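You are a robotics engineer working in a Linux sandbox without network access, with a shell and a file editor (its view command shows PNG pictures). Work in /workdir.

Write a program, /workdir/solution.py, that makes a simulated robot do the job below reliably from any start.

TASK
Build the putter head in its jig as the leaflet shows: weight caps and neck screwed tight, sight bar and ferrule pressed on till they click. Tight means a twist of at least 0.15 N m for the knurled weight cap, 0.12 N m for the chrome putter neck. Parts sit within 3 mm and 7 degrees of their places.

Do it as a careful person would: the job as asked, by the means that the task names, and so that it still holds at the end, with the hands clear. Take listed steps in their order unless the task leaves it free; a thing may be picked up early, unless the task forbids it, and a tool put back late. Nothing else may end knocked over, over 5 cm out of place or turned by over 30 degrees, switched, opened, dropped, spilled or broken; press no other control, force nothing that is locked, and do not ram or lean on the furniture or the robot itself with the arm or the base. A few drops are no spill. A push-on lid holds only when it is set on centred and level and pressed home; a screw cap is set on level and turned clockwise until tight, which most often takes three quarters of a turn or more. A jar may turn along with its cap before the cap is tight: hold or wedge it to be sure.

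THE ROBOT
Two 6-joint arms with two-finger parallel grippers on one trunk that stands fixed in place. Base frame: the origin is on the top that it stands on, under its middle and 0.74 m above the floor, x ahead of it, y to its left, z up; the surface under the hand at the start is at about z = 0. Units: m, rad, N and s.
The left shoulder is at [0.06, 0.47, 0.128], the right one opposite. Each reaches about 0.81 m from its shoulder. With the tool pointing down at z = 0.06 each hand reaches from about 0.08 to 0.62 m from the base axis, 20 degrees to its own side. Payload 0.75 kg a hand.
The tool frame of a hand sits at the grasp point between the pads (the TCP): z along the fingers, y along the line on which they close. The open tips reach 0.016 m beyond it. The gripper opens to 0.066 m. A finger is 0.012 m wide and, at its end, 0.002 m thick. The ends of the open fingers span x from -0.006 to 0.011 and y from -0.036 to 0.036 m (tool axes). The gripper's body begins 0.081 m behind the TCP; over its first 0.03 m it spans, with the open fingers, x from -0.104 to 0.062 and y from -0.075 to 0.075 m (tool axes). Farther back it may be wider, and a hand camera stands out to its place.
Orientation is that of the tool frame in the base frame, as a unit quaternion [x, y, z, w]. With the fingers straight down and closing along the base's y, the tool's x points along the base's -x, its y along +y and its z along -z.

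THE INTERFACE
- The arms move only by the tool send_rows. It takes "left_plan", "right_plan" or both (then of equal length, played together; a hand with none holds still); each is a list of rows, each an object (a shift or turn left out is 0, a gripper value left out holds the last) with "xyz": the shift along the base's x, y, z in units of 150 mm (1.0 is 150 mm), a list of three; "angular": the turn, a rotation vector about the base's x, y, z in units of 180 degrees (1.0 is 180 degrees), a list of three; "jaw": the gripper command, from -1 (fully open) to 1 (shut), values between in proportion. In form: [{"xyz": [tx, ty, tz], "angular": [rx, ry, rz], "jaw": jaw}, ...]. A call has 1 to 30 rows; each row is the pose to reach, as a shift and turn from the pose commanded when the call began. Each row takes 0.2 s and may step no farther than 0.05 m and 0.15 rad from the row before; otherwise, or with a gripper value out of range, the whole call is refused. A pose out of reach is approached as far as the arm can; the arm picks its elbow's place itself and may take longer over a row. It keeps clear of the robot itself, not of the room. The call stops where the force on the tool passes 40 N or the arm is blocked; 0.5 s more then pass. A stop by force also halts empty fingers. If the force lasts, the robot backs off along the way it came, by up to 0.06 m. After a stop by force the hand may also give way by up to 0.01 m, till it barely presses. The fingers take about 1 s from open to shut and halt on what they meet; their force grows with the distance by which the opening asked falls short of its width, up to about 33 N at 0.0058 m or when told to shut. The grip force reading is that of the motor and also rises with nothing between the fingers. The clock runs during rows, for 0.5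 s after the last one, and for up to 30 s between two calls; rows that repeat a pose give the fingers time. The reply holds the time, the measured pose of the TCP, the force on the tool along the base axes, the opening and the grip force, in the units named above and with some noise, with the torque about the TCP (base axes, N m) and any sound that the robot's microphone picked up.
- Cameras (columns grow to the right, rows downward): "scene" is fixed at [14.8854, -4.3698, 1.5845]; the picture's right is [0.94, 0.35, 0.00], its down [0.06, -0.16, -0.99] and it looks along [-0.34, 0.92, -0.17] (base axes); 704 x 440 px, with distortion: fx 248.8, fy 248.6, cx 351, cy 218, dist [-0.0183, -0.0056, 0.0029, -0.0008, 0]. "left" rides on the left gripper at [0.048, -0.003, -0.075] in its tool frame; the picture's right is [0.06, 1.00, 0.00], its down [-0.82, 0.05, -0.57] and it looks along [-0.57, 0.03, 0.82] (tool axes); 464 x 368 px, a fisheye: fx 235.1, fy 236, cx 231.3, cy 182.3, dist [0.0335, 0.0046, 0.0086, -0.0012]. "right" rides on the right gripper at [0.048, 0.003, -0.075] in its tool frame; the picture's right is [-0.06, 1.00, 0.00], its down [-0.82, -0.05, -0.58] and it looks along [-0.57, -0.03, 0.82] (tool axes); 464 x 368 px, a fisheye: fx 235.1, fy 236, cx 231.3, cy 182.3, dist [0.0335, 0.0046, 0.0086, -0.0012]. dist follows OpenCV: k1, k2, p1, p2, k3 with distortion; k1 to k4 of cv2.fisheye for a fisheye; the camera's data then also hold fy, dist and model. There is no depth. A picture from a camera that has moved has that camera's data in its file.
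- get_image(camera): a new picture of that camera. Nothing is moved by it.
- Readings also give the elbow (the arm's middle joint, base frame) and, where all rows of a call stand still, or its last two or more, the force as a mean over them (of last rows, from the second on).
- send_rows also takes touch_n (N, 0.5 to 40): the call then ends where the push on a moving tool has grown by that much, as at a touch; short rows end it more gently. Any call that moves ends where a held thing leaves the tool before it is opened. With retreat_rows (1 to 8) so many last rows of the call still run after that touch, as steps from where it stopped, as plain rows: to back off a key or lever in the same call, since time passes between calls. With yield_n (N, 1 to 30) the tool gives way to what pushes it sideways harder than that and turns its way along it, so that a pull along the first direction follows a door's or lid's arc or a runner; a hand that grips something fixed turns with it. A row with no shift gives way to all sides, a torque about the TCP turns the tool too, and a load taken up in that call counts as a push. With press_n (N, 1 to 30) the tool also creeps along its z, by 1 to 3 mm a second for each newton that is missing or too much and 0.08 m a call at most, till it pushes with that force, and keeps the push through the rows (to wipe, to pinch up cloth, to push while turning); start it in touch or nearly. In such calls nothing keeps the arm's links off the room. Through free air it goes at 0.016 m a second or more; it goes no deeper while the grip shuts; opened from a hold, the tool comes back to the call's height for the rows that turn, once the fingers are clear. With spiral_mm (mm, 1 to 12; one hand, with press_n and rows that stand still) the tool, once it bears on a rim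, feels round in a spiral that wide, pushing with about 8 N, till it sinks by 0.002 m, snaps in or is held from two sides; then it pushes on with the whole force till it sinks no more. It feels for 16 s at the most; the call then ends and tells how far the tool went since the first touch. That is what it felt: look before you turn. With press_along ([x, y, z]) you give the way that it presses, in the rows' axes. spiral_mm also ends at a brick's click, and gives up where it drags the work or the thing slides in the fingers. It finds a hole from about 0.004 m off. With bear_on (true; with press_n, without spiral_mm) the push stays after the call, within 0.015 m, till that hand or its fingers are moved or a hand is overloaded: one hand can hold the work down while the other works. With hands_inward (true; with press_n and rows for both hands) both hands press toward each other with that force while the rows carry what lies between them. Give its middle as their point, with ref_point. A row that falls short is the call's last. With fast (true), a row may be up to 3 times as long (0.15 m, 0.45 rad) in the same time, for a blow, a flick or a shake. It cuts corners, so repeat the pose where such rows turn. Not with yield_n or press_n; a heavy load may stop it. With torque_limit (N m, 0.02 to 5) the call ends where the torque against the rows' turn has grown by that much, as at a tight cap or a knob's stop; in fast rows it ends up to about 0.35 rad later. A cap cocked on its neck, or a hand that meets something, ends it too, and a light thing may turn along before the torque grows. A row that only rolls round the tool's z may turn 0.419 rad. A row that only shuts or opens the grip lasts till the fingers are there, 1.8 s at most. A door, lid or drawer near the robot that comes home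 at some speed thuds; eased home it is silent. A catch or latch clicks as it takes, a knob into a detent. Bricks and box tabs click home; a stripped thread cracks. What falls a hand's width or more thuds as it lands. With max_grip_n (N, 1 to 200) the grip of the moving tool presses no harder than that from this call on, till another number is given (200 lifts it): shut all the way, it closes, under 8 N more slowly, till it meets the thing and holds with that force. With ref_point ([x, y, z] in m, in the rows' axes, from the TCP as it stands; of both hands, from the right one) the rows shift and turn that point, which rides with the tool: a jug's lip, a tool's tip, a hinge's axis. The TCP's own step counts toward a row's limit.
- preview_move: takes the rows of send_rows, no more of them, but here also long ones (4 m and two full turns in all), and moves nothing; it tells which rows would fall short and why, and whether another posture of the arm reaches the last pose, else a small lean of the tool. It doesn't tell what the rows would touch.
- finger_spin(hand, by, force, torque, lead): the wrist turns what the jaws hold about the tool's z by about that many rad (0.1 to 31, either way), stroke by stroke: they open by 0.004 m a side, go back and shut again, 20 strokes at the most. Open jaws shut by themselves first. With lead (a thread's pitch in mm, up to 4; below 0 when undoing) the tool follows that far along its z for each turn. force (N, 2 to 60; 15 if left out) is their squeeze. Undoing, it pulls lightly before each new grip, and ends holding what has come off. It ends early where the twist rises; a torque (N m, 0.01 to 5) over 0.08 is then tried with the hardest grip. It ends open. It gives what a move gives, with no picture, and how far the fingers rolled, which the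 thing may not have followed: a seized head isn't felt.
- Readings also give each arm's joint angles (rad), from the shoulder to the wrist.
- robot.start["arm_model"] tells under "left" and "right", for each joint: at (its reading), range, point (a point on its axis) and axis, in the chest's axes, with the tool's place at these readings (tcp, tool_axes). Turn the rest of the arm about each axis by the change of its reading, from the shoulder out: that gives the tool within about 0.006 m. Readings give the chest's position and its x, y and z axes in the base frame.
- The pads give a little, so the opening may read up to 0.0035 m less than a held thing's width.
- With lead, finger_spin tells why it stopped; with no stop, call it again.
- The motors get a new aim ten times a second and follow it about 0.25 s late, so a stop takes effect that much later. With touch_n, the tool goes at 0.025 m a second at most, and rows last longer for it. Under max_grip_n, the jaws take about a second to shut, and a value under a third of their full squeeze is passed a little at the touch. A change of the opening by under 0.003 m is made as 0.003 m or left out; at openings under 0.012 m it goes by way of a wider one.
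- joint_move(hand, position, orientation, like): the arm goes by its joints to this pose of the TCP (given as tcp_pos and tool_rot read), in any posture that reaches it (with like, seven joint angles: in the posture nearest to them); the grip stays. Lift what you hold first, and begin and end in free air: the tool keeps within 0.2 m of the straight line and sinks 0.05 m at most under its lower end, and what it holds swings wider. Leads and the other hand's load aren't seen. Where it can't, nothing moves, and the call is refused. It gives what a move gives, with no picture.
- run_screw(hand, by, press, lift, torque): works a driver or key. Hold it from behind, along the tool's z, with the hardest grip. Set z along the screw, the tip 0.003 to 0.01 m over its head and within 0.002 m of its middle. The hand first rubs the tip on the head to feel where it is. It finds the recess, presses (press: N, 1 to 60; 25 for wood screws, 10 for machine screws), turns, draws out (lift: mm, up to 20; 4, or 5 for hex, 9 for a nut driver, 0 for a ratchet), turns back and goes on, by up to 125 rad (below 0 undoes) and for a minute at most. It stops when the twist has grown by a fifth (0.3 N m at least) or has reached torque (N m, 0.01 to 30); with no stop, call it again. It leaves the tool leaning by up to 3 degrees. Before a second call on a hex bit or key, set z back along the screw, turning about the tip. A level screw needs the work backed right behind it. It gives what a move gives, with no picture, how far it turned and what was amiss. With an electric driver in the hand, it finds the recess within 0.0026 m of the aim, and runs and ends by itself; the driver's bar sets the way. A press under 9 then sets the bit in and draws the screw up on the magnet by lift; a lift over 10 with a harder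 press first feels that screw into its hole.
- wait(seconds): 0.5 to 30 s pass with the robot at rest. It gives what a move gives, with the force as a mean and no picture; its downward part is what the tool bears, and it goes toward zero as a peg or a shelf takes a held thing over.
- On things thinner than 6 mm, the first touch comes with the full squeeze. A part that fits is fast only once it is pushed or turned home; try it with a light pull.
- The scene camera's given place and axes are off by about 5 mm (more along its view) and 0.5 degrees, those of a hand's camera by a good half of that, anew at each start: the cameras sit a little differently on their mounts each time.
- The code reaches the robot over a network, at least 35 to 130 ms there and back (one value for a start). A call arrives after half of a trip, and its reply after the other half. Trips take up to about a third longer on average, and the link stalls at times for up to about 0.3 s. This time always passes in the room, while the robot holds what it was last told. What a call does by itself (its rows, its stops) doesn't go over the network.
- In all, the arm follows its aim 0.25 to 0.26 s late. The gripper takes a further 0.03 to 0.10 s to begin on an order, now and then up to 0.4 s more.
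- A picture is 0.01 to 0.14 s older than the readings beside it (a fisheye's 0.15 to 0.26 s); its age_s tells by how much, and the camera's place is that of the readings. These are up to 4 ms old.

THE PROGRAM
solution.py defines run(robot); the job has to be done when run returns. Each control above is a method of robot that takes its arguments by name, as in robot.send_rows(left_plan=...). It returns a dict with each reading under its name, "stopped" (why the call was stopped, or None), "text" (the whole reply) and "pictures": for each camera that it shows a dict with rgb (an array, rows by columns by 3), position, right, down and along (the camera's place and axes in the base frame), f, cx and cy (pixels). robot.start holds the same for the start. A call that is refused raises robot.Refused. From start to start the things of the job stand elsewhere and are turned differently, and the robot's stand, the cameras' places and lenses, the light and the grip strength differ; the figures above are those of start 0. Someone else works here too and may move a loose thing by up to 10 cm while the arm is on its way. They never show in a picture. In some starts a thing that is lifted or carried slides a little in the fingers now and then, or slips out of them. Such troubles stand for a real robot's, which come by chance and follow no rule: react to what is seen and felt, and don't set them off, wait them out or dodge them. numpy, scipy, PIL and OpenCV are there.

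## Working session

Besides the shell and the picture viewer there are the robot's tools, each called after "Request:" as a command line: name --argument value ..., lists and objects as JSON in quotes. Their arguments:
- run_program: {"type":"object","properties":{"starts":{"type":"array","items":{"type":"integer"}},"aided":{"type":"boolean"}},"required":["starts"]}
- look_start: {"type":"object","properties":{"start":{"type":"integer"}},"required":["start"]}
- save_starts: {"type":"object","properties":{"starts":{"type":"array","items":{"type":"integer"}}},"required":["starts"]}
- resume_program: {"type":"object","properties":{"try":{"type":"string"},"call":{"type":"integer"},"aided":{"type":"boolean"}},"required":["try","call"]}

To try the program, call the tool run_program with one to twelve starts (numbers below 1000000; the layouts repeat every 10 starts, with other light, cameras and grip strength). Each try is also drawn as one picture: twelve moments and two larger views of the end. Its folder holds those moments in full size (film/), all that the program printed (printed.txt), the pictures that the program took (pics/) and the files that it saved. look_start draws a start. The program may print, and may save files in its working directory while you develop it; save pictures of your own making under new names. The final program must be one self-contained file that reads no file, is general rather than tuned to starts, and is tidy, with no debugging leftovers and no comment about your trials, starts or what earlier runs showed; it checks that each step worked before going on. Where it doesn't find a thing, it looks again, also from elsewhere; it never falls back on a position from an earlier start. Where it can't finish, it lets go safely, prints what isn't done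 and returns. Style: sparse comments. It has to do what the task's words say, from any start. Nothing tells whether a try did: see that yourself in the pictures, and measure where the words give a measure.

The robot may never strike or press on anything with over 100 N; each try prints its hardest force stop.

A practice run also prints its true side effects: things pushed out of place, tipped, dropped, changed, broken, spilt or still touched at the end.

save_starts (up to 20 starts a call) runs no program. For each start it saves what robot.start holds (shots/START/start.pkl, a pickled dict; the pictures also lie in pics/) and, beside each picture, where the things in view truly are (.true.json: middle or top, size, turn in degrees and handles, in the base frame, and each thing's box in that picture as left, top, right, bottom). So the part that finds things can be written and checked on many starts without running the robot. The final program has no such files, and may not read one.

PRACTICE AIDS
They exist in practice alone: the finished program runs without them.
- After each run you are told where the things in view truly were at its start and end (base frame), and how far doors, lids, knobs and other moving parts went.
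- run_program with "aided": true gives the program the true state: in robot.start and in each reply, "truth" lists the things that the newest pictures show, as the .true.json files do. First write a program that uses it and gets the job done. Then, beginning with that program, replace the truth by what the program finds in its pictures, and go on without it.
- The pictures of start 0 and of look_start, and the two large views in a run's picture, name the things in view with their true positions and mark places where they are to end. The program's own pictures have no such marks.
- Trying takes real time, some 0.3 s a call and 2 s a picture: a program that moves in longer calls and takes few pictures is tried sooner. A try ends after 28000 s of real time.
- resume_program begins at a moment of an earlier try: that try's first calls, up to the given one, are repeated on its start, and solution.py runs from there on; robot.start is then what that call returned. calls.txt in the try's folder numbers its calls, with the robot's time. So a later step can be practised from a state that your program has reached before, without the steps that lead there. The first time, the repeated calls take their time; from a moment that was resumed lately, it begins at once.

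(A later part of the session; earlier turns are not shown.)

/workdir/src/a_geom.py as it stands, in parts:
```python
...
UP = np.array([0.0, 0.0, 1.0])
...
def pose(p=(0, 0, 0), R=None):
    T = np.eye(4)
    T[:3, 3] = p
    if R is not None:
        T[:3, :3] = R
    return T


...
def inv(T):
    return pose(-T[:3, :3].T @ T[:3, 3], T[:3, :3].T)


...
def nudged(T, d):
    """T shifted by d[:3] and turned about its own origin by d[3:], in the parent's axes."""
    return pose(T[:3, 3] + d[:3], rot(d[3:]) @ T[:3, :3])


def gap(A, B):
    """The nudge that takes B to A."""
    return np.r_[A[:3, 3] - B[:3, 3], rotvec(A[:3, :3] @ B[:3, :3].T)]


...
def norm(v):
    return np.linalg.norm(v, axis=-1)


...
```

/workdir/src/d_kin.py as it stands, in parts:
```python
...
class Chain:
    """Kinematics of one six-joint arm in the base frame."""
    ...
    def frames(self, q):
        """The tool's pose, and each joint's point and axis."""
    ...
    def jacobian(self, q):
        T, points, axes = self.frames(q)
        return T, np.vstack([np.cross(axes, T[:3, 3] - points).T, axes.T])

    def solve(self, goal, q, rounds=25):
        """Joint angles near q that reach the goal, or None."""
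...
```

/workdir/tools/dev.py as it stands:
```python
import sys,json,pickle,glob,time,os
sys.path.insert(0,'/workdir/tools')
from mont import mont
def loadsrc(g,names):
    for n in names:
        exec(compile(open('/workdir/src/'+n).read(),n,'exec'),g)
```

```bash
cd /workdir
cat > /tmp/t.py <<'E'
import sys;sys.path.insert(0,'/workdir/tools')
from dev import *
loadsrc(globals(),['a_geom.py','../tools/pmodels.py','c_see.py','d_kin.py'])
np.set_printoptions(suppress=True,linewidth=170,precision=2)
st=pickle.load(open('/workdir/shots/6/start.pkl','rb'))
for side in ('right','left'):
  ch=Chain(st,side);D=[]
  for run in ('005','006','007'):
    prev=None
    for l in pickle.load(open(f'/workdir/runs/{run}_start6/log.pkl','rb')):
        if l['kind']!='rows' or l['arm']!=side: continue
        d=l['d'];q=np.array(d[side+'_joint angles'])[ch.JOINTS]
        T=pose(d[side+'_tcp_pos'],Rotation.from_quat(d[side+'_tool_rot']).as_matrix())
        qm=ch.solve(T,q);C=pose(l['cp'],l['cR']);qc=ch.solve(C,q)
        if qc is None: prev=None;continue
        if prev is not None:
            qb=ch.solve(nudged(C,gap(prev[1],C)*0.1),qc)
            _,J=ch.jacobian(qm);_,P,A=ch.frames(qm)
            tau=J.T@np.r_[d[side+'_ft_force'],d[side+'_wrist_torque']]
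            ok=(np.abs(qm-prev[0])>0.004)&(np.sign(qc-qb)==np.sign(qm-prev[0]))&((np.abs(qc-qb)>0.003)|(norm(gap(prev[1],C))<0.01))
            lever=[[np.cross(x-P[j],-UP)@A[j] for x in (P[2],P[4],T[:3,3])] for j in range(6)]
            D.append((qm-qc,np.sign(qm-prev[0]),ok,tau,np.array(lever),np.linalg.inv(J),qm-q))
        prev=(qm,C)
  lag,sg,ok,tau,lev,Ji,dq=(np.array(x) for x in zip(*D))
  print(side,len(lag),'dq',np.abs(dq).mean(0)*1e3)
  # lag = sag + friction + Jinv*offset
  nl={0:[],1:[0,1,2],2:[1,2],3:[2],4:[2],5:[]}
  rows=[];y=[];who=[];cols=[]
  for j in range(6): cols+=[(j,'s')]+[(j,k) for k in nl[j]]+([(j,'sl')] if j in(0,1,2) else [])
  for i in range(len(lag)):
    for j in range(6):
        if ok[i,j]:
            r=[0 if c[0]!=j else -sg[i,j] if c[1]=='s' else -sg[i,j]*abs(lev[i,max(j,1),1]) if c[1]=='sl' else lev[i,j,c[1]] for c in cols]
            rows.append(np.r_[r,Ji[i,j]]);y.append(lag[i,j]*1e3);who.append(j)
  A=np.array(rows);y=np.array(y);who=np.array(who);w=np.ones(len(y))
  for _ in range(8):
    x=np.linalg.lstsq(A*w[:,None],y*w,rcond=None)[0];r=y-A@x;w=1/np.sqrt(1+(r/1.5)**2)
  print([(c,float(round(v,1))) for c,v in zip(cols,x)],x[-6:]);print('res',[np.round([np.median(abs(r[who==j])),(who==j).sum()],2).tolist() for j in range(6)])
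  for j in range(6):
    B=np.c_[lag[:,j],lev[:,j][:,nl[j]],np.ones(len(lag))];k=np.linalg.lstsq(B,tau[:,j],rcond=None)[0];print(j,'kp',k,'res',(tau[:,j]-B@k).std().round(3),'tau sd',tau[:,j].std().round(3))
E
python3 /tmp/t.py
```

```text
right 110 dq [0.63 0.72 0.98 0.73 1.07 1.03]
[((0, 's'), -0.2), ((0, 'sl'), 9.5), ((1, 's'), -0.0), ((1, 0), 10.5), ((1, 1), 47.4), ((1, 2), -11.4), ((1, 'sl'), 30.0), ((2, 's'), -0.5), ((2, 1), 2.0), ((2, 2), 26.9), ((2, 'sl'), 34.7), ((3, 's'), 3.3), ((3, 2), -11.6), ((4, 's'), 1.2), ((4, 2), 14.5), ((5, 's'), 4.3)] [ 0.05  0.28  2.82  8.58 -8.91  1.26]
res [[1.78, 41.0], [1.85, 48.0], [1.47, 60.0], [1.9, 24.0], [1.51, 56.0], [4.78, 51.0]]
0 kp [16.89 -0.03] res 0.324 tau sd 0.331
1 kp [-0.98 -7.97  7.45  0.85 -2.14] res 0.61 tau sd 0.62
2 kp [145.34  16.17  -5.53  -4.39] res 1.247 tau sd 1.871
3 kp [ 0.41  1.06 -0.01] res 0.162 tau sd 0.165
4 kp [-26.35  -2.14  -0.09] res 1.127 tau sd 1.148
5 kp [ 5.11 -0.  ] res 0.055 tau sd 0.066
left 19 dq [0.73 0.85 0.67 1.02 0.78 0.83]
[((0, 's'), -16.0), ((0, 'sl'), 68.2), ((1, 's'), -5.0), ((1, 0), 40.2), ((1, 1), 1.9), ((1, 2), 25.9), ((1, 'sl'), 42.0), ((2, 's'), -49.8), ((2, 1), 1.9), ((2, 2), 20.7), ((2, 'sl'), 220.4), ((3, 's'), -1.7), ((3, 2), 546.2), ((4, 's'), 3.0), ((4, 2), -40.2), ((5, 's'), 5.8)] [ -1.07  -0.25   5.24 -11.89  -3.82  -3.16]
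res [[4.75, 11.0], [1.69, 12.0], [0.92, 11.0], [3.49, 10.0], [3.61, 11.0], [15.09, 14.0]]
0 kp [13.88  0.05] res 0.295 tau sd 0.319
1 kp [-21.09   0.4   -0.49   3.73  -1.03] res 0.325 tau sd 0.394
2 kp [144.75  11.43  -5.28  -2.76] res 1.077 tau sd 1.992
3 kp [ 2.44 -0.42  0.01] res 0.123 tau sd 0.127
4 kp [  4.91 -15.91  -0.4 ] res 0.878 tau sd 1.143
5 kp [0.91 0.01] res 0.07 tau sd 0.071
```

```bash
cd /workdir; python3 - <<'E'
s=open('/tmp/t.py').read()
s=s.replace("tau=J.T@np.r_[d[side+'_ft_force'],d[side+'_wrist_torque']]","f=np.array(d[side+'_ft_force']);tq=np.array(d[side+'_wrist_torque']);tau=np.c_[np.cross(A,P[4]-P)@f,J[:3].T@f,A@tq]")
s=s.replace("np.linalg.inv(J),qm-q))","np.linalg.inv(J)@np.block([[np.eye(3),np.zeros((3,3))],[np.zeros((3,3)),T[:3,:3]]]),qm-q))")
s=s[:s.index("  for j in range(6):\n    B=")]+"""
  lag=lag-Ji@x[-6:]*1e-3
  for j in range(6):
   for m in range(3):
    B=np.c_[lag[:,j],lev[:,j][:,nl[j]],np.ones(len(lag))];k=np.linalg.lstsq(B,tau[:,j,m],rcond=None)[0]
    if side=='right':print(j,m,'kp',k,'res',(tau[:,j,m]-B@k).std().round(3),'tau sd',tau[:,j,m].std().round(3))
  if side=='right':
    for i in range(0,45): print(lag[i]*1e3,sg[i]*ok[i],lev[i,1],lev[i,4,2].round(2))
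"""
open('/tmp/t.py','w').write(s)
E
python3 /tmp/t.py
```

```text
right 110 dq [0.63 0.72 0.98 0.73 1.07 1.03]
[((0, 's'), 4.3), ((0, 'sl'), -2.8), ((1, 's'), 1.5), ((1, 0), 22.2), ((1, 1), 31.3), ((1, 2), -1.9), ((1, 'sl'), 22.4), ((2, 's'), 8.7), ((2, 1), 0.6), ((2, 2), 36.2), ((2, 'sl'), -2.7), ((3, 's'), 2.2), ((3, 2), 31.2), ((4, 's'), 1.1), ((4, 2), 16.3), ((5, 's'), 5.2)] [  0.6    0.54   3.37  -8.91 -11.18   0.55]
res [[0.87, 41.0], [1.53, 48.0], [1.22, 60.0], [1.33, 24.0], [1.0, 56.0], [2.15, 51.0]]
0 0 kp [52.53 -0.  ] res 0.214 tau sd 0.276
0 1 kp [54.8  0. ] res 0.323 tau sd 0.371
0 2 kp [-10.71  -0.01] res 0.06 tau sd 0.07
1 0 kp [102.36  -2.33  -0.77  -1.45   0.01] res 0.259 tau sd 0.968
1 1 kp [-5.8  -8.61  8.48  0.52 -2.27] res 0.662 tau sd 0.674
1 2 kp [ 2.79  0.69 -1.04  0.35  0.15] res 0.07 tau sd 0.076
2 0 kp [102.98  -1.97  -3.13   0.47] res 0.323 tau sd 0.834
2 1 kp [239.94  -6.18  -7.06   1.34] res 0.715 tau sd 1.926
2 2 kp [-7.26 -0.28  0.48  0.02] res 0.052 tau sd 0.076
3 0 kp [-0.  0.  0.] res 0.0 tau sd 0.0
3 1 kp [ 7.97  0.32 -0.02] res 0.154 tau sd 0.157
3 2 kp [4.73 0.15 0.01] res 0.047 tau sd 0.05
4 0 kp [0. 0. 0.] res 0.0 tau sd 0.0
4 1 kp [-252.51    2.73    0.03] res 1.053 tau sd 1.2
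4 2 kp [16.87  0.1   0.  ] res 0.069 tau sd 0.08
5 0 kp [0. 0.] res 0.0 tau sd 0.0
5 1 kp [-0.01  0.  ] res 0.0 tau sd 0.0
5 2 kp [9.51 0.01] res 0.04 tau sd 0.066
[ 2.42  1.58 21.85  0.81  3.36  1.33] [-1.  1. -1. -0. -1. -1.] [0.03 0.32 0.41] 0.09
[ -3.31  -0.45  23.1    6.41   0.96 -10.92] [ 1.  1. -1. -1.  1.  1.] [0.07 0.37 0.45] 0.07
[ 0.05  6.75 23.51  5.59 -3.46 -5.51] [ 1.  1. -1. -1.  1.  1.] [0.14 0.44 0.51] 0.06
[-0.11  8.85 18.9   4.69  0.22 -4.88] [ 1.  1. -1. -0.  1.  0.] [0.23 0.52 0.58] 0.06
[-2.98 36.49  1.43  5.33  2.07 -7.36] [ 1. -1.  1. -1. -1.  1.] [0.21 0.51 0.56] 0.04
[ 3.5  29.83  1.84  3.27  4.38  8.89] [-1. -1.  1. -0. -1. -1.] [0.14 0.43 0.49] 0.04
[ 4.17 19.88  9.28 -3.36  0.07 10.49] [-1. -1.  1.  1. -1. -1.] [0.08 0.35 0.43] 0.06
[ 0.37 17.15  6.02 -0.88  2.17  2.58] [-1. -1.  1.  1. -1. -1.] [0.02 0.3  0.39] 0.08
[-5.23  0.15  1.88  5.38  3.78 -6.38] [ 1.  1.  1. -1. -1.  1.] [0.03 0.27 0.36] 0.06
[-1.48  1.34 19.3   1.98  0.72 -2.01] [ 1.  1. -1. -0.  1.  1.] [0.08 0.33 0.4 ] 0.03
[-0.5   1.04 20.84 -0.02  2.54 -3.09] [ 1.  1. -1.  1.  1.  1.] [0.14 0.4  0.46] 0.02
[-0.79  4.7  24.26 -1.78 -3.42  7.21] [ 1.  1. -1.  1.  1.  0.] [0.21 0.49 0.53] 0.02
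[ 7.89 13.59  3.06 -1.65 -1.12 11.78] [-1. -1.  1.  1.  1. -1.] [-0.01  0.28  0.28] -0.0
[ 2.19  5.89 -2.02 -0.58  2.39  8.13] [ 0.  1.  1. -0. -1. -1.] [0.15 0.44 0.4 ] -0.05
[-1.97 28.36  0.53 -0.19  0.22  6.84] [ 1.  0. -0. -1.  0. -1.] [0.16 0.45 0.4 ] -0.05
[-1.03 22.99  3.06  0.13  0.55  4.49] [ 0. -1.  1. -0. -1. -1.] [0.12 0.4  0.39] -0.01
[ 1.09 15.54  4.31 -0.53  0.32 -5.27] [-0. -1.  1.  0. -1.  1.] [0.02 0.27 0.34] 0.07
[ -5.67   6.69  13.49   4.67   2.36 -11.53] [ 1.  1. -1. -0.  1.  1.] [0.12 0.39 0.38] -0.02
[-4.12  6.4  23.03 -3.37 -7.55  5.32] [ 1.  1. -1.  1.  1. -1.] [0.25 0.55 0.51] -0.04
[-2.49 14.67  5.74  0.02  0.64  3.91] [ 0. -0.  1. -0. -1. -1.] [0.25 0.55 0.51] -0.04
[-2.84 35.38  2.31  1.11  2.36  0.5 ] [ 1. -1.  1. -1. -1. -1.] [0.25 0.55 0.51] -0.04
[-2.72  8.65 16.9   4.98 -1.82  4.45] [ 1.  1. -1. -1.  1. -1.] [0.26 0.56 0.51] -0.05
[-2.64 33.37  3.33  0.66 -0.14  9.05] [ 1. -1.  1. -1. -1. -1.] [0.22 0.52 0.5 ] -0.02
[ 2.42 26.86  5.03 -1.54 -1.64 -7.81] [-1. -1.  1.  1. -1.  1.] [0.15 0.41 0.47] 0.05
[-3.08  7.54 17.28  2.27 -0.99 -4.52] [ 1.  1. -1. -1.  1.  1.] [0.19 0.46 0.48] 0.0
[ 5.38 11.93 22.28 -2.16 -3.08  7.12] [-1. -1.  0.  1.  1. -1.] [-0.02  0.28  0.28] -0.0
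[ 5.45  2.26 19.48 -2.23 -4.02 12.02] [-1.  1. -1.  0.  1. -1.] [0.05 0.35 0.28] -0.07
[ 5.94  4.44 -0.14 -0.27 -0.05 11.76] [-0.  1.  1. -0. -1. -0.] [0.07 0.35 0.29] -0.06
[-6.62 16.97 -1.25  3.15  2.95  7.14] [ 1. -1.  1. -1. -1. -1.] [0.04 0.32 0.27] -0.04
[ 4.31 13.27  2.9  -4.21 -0.27 -2.84] [-1. -1.  1.  1. -1.  1.] [-0.    0.28  0.27] -0.01
[-3.16  9.4  -0.78  1.9   7.41  8.98] [ 1. -1.  1. -1. -1. -1.] [-0.11  0.17  0.22] 0.04
[ 3.97 -3.54 18.21 -4.98 -2.86  5.54] [-1.  1. -1.  1.  1. -1.] [-0.08  0.19  0.22] 0.02
[-2.41  0.97 17.87 -0.68 -1.75 -6.87] [ 1.  1. -1. -0.  1.  1.] [-0.02  0.28  0.28] -0.0
[  0.24   8.65   1.67   4.34   1.18 -10.43] [-1. -1.  1. -1. -1.  1.] [-0.11  0.16  0.23] 0.07
[-8.45  0.81 13.4   9.63  0.38 -9.47] [ 0.  1. -1. -0.  1.  1.] [-0.04  0.2   0.22] -0.01
[-6.17  0.61 15.65  0.1  -1.97  1.22] [ 1.  1. -1.  1.  1. -1.] [0.02 0.27 0.27] -0.0
[ 2.59  7.43 13.42 -1.99 -1.6   4.92] [-1.  1. -1.  0.  1. -1.] [0.05 0.32 0.32] -0.0
[-0.75 19.26 18.77  0.05 -3.74 -1.31] [ 1. -1. -1. -0.  1.  1.] [-0.02  0.28  0.28] -0.0
[-1.9   6.24 15.03 -4.17 -1.54 -0.85] [-0.  0. -0.  0. -0. -0.] [0.18 0.45 0.4 ] -0.06
[-1.9   6.24 15.03 -4.17 -1.54 -0.85] [ 0.  0.  0. -0.  0.  0.] [0.18 0.45 0.4 ] -0.06
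[-1.88  5.69 15.55 -2.73 -2.85 -1.4 ] [ 0. -0.  0.  0. -0. -0.] [0.18 0.45 0.4 ] -0.06
[-1.93  7.11 13.59 -4.19 -0.99 -0.7 ] [-0.  0. -0. -0.  0.  0.] [0.18 0.45 0.4 ] -0.06
[-0.97  6.47 13.89 -2.45 -2.27 -0.33] [ 0. -0.  0.  0. -0.  0.] [0.18 0.45 0.4 ] -0.06
[-1.29  7.02 13.34 -2.56 -2.18 -0.61] [-0.  0. -0. -0.  0. -0.] [0.18 0.45 0.4 ] -0.06
[-1.61  7.71 12.93 -2.66 -2.35 -0.98] [-0.  0. -0. -0. -0. -0.] [0.18 0.45 0.4 ] -0.06
left 19 dq [0.73 0.85 0.67 1.02 0.78 0.83]
[((0, 's'), 2.6), ((0, 'sl'), 3.5), ((1, 's'), 2.7), ((1, 0), 46.5), ((1, 1), -11.1), ((1, 2), 27.8), ((1, 'sl'), 18.7), ((2, 's'), 12.2), ((2, 1), 63.8), ((2, 2), -12.7), ((2, 'sl'), -12.4), ((3, 's'), -0.1), ((3, 2), 84.0), ((4, 's'), 1.6), ((4, 2), 57.7), ((5, 's'), 5.5)] [  0.44  -1.31   5.72  -0.14 -19.35  -0.05]
res [[0.58, 11.0], [0.38, 12.0], [0.52, 11.0], [0.47, 10.0], [2.7, 11.0], [1.23, 14.0]]
```

```bash
cd /workdir && ls -la . src tools runs && cat src/a_geom.py
```

```text
.:
total 44
drwxr-xr-x  9 agent agent 4096 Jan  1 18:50 .
drwxr-xr-x 22 root  root  4096 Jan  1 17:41 ..
drwxr-xr-x  2 agent agent 4096 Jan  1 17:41 pics
drwxr-xr-x  7 agent agent 4096 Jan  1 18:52 runs
drwxr-xr-x 26 agent agent 4096 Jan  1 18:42 shots
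-rw-r--r--  1 agent agent 2992 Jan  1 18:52 solution.py
drwxr-xr-x  2 agent agent 4096 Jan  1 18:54 src
drwxr-xr-x  3 agent agent 4096 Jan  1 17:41 start0
drwxr-xr-x  2 agent agent 4096 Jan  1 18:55 tools
drwxr-xr-x  2 agent agent 4096 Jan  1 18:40 view

runs:
total 28
drwxr-xr-x 7 agent agent 4096 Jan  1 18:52 .
drwxr-xr-x 9 agent agent 4096 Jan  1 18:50 ..
drwxr-xr-x 3 agent agent 4096 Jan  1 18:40 002_start1
drwxr-xr-x 4 agent agent 4096 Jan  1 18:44 004_start6
drwxr-xr-x 4 agent agent 4096 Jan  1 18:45 005_start6
drwxr-xr-x 4 agent agent 4096 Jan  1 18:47 006_start6
drwxr-xr-x 4 agent agent 4096 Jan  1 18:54 007_start6

src:
total 36
drwxr-xr-x 2 agent agent  4096 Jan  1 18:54 .
drwxr-xr-x 9 agent agent  4096 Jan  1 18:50 ..
-rw-r--r-- 1 agent agent  7165 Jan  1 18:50 a_geom.py
-rw-r--r-- 1 agent agent 12308 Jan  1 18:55 c_see.py
-rw-r--r-- 1 agent agent  1699 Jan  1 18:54 d_kin.py

tools:
total 56
drwxr-xr-x 2 agent agent 4096 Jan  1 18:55 .
drwxr-xr-x 9 agent agent 4096 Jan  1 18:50 ..
-rw-r--r-- 1 agent agent 3861 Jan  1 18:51 ba.py
-rw-r--r-- 1 agent agent 1915 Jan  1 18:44 base0.py
-rw-r--r-- 1 agent agent 8326 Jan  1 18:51 c1.pkl
-rw-r--r-- 1 agent agent  698 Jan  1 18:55 c2.pkl
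-rw-r--r-- 1 agent agent 1807 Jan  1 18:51 calib1.py
-rw-r--r-- 1 agent agent 3201 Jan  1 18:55 calib2.py
-rw-r--r-- 1 agent agent  292 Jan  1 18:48 crop.py
-rw-r--r-- 1 agent agent  201 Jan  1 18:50 dev.py
-rw-r--r-- 1 agent agent  727 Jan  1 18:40 mont.py
-rw-r--r-- 1 agent agent 3989 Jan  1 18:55 pmodels.py
"""Builds the putter head in its jig, guided by fitting part models to the cameras' pictures."""
import cv2
import numpy as np
from scipy.ndimage import gaussian_filter1d
from scipy.spatial.transform import Rotation

MM = 1e-3
DEG = np.pi / 180
UP = np.array([0.0, 0.0, 1.0])


# ---------------------------------------------------------------- poses

def rot(vec):
    return Rotation.from_rotvec(vec).as_matrix()


def rotvec(R):
    return Rotation.from_matrix(R).as_rotvec()


def pose(p=(0, 0, 0), R=None):
    T = np.eye(4)
    T[:3, 3] = p
    if R is not None:
        T[:3, :3] = R
    return T


def flat(x, y, z=0.0, yaw=0.0):
    return pose((x, y, z), rot(UP * yaw))


def at_mm(x, y, z=0.0, yaw=0.0):
    return flat(x * MM, y * MM, z * MM, yaw * DEG)


def inv(T):
    return pose(-T[:3, :3].T @ T[:3, 3], T[:3, :3].T)


def apply(T, P):
    return np.asarray(P) @ T[:3, :3].T + T[:3, 3]


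def nudged(T, d):
    """T shifted by d[:3] and turned about its own origin by d[3:], in the parent's axes."""
    return pose(T[:3, 3] + d[:3], rot(d[3:]) @ T[:3, :3])


def gap(A, B):
    """The nudge that takes B to A."""
    return np.r_[A[:3, 3] - B[:3, 3], rotvec(A[:3, :3] @ B[:3, :3].T)]


def raised(T, dz):
    return pose(T[:3, 3] + UP * dz, T[:3, :3])


def yaw_of(T):
    return np.arctan2(T[1, 0] - T[0, 1], T[0, 0] + T[1, 1])


def tilt_of(T):
    return np.arccos(np.clip(T[2, 2], -1, 1))


def wrap(a):
    return (a + np.pi) % (2 * np.pi) - np.pi


def norm(v):
    return np.linalg.norm(v, axis=-1)


def unit(v):
    return v / (norm(v)[..., None] + 1e-12)


# ---------------------------------------------------------------- solids (sizes in mm)

class Prism:
    """A convex solid between two polygons with matching corners."""

    def __init__(self, low, high, colour):
        low, high = np.array(low, float) * MM, np.array(high, float) * MM
        self.colour = colour
        corners = np.vstack([low, high])
        self.centre = (corners.min(0) + corners.max(0)) / 2
        self.radius = norm(corners - self.centre).max()
        nxt = np.roll(np.arange(len(low)), -1)
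        normals = np.vstack([np.cross(low[nxt] - low + high[nxt] - high, high - low)]
                            + [np.cross(p, p[nxt]).sum(0) for p in (low, high)])
        on_face = np.vstack([low, low[0], high[0]])
        normals = unit(normals * np.sign((normals * (on_face - corners.mean(0))).sum(1))[:, None])
        self.normals, self.offsets = normals, (normals * on_face).sum(1)
        self.starts, self.ends = np.vstack([low, high, low]), np.vstack([low[nxt], high[nxt], high])

    def edges(self, eye):
        return self.starts, self.ends

    def hit(self, eye, rays):
        rate = rays @ self.normals.T
        rate[np.abs(rate) < 1e-9] = 1e-9
        t = (self.offsets - self.normals @ eye) / rate
        enter = np.where(rate < 0, t, -np.inf)
        face = enter.argmax(1)
        near = enter[np.arange(len(t)), face]
        far = np.where(rate > 0, t, np.inf).min(1)
        return np.where((near < far) & (near > 0), near, np.inf), self.normals[face]


class Cylinder:
    def __init__(self, x, y, r, z0, z1, colour):
        self.colour = colour
        self.centre = np.array([x, y, (z0 + z1) / 2]) * MM
        self.r, self.half = r * MM, (z1 - z0) / 2 * MM
        self.radius = np.hypot(self.r, self.half)

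    def edges(self, eye):
        a = np.linspace(0, 2 * np.pi, 49)
        e = eye - self.centre
        side = np.arccos(min(1.0, self.r / max(np.hypot(e[0], e[1]), 1e-9)))
        a = np.r_[a, np.arctan2(e[1], e[0]) + np.array([side, -side])]
        rim = self.centre + self.r * np.c_[np.cos(a), np.sin(a), 0 * a]
        low, high = rim - UP * self.half, rim + UP * self.half
        return np.vstack([low[:48], high[:48], low[49:]]), np.vstack([low[1:49], high[1:49], high[49:]])

    def hit(self, eye, rays):
        e = eye - self.centre
        a = (rays[:, :2] ** 2).sum(1) + 1e-12
        b = rays[:, :2] @ e[:2]
        disc = b * b - a * (e[:2] @ e[:2] - self.r ** 2)
        root = np.sqrt(np.maximum(disc, 0))
        dz = np.where(np.abs(rays[:, 2]) < 1e-9, 1e-9, rays[:, 2])
        cap_in, cap_out = (-np.sign(dz) * self.half - e[2]) / dz, (np.sign(dz) * self.half - e[2]) / dz
        wall_in = (-b - root) / a
        near, far = np.maximum(wall_in, cap_in), np.minimum((root - b) / a, cap_out)
        normal = (e + rays * near[:, None]) * [1 / self.r, 1 / self.r, 0]
        normal[cap_in > wall_in] = -np.sign(dz[cap_in > wall_in, None]) * UP
        return np.where((disc > 0) & (near < far) & (near > 0), near, np.inf), normal


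def slab(outline, z0, z1, colour, top=None):
    top = outline if top is None else top
    return Prism([(x, y, z0) for x, y in outline], [(x, y, z1) for x, y in top], colour)


def rect(x0, x1, y0, y1):
    return [(x0, y0), (x1, y0), (x1, y1), (x0, y1)]


def box(x0, x1, y0, y1, z0, z1, colour):
    return slab(rect(x0, x1, y0, y1), z0, z1, colour)


def tongue(x0, x1, y0, y1, r0, r1):
    """A rectangle whose two corners at y1 are rounded."""
    a = np.linspace(0, np.pi / 2, 6)
    return ([(x0, y0), (x1, y0)] + [(x1 - r1 + r1 * np.cos(t), y1 - r1 + r1 * np.sin(t)) for t in a]
            + [(x0 + r0 - r0 * np.sin(t), y1 - r0 + r0 * np.cos(t)) for t in a])


def mirrored(outline, sign):
    return [(sign * x, y) for x, y in outline]


class Body:
    """Solids with a pose: in the world, or in the frame of its parent."""

    def __init__(self, name, solids, T=None, parent=None):
        self.name, self.solids, self.parent = name, solids, parent
        self.T = np.eye(4) if T is None else T

    def world(self):
        return self.T if self.parent is None else self.parent.world() @ self.T

    def place(self, T):
        self.T = T if self.parent is None else inv(self.parent.world()) @ T

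    def attach(self, parent):
        T = self.world()
        self.parent = parent
        self.place(T)

    def rides_on(self, other):
        return self is other or (self.parent is not None and self.parent.rides_on(other))


def cast(bodies, eye, rays):
    """Range, colour, upward part of the normal and body index of what each ray meets first."""
    n = len(rays)
    depth = np.where(rays[:, 2] < -1e-3, -eye[2] / np.minimum(rays[:, 2], -1e-3), 9.0)
    colour, facing, owner = np.tile(np.array(TABLE, float), (n, 1)), np.ones(n), np.full(n, -1)
    for k, body in enumerate(bodies):
        if not body.solids:
            continue
        T = body.world()
        e, d = apply(inv(T), eye), rays @ T[:3, :3]
        to = np.array([s.centre for s in body.solids]) - e
        reach = (to ** 2).sum(1) - np.array([s.radius for s in body.solids]) ** 2
        close = (to @ d.T) > np.where(reach > 0, np.sqrt(np.abs(reach)), -9)[:, None]
        for solid, row in zip(body.solids, close):
            idx = np.flatnonzero(row)
            if len(idx):
                t, normal = solid.hit(e, d[idx])
                won = t < depth[idx]
                idx = idx[won]
                depth[idx], colour[idx], owner[idx] = t[won], solid.colour, k
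                facing[idx] = normal[won] @ T[2, :3]
    return depth, colour, facing, owner
```

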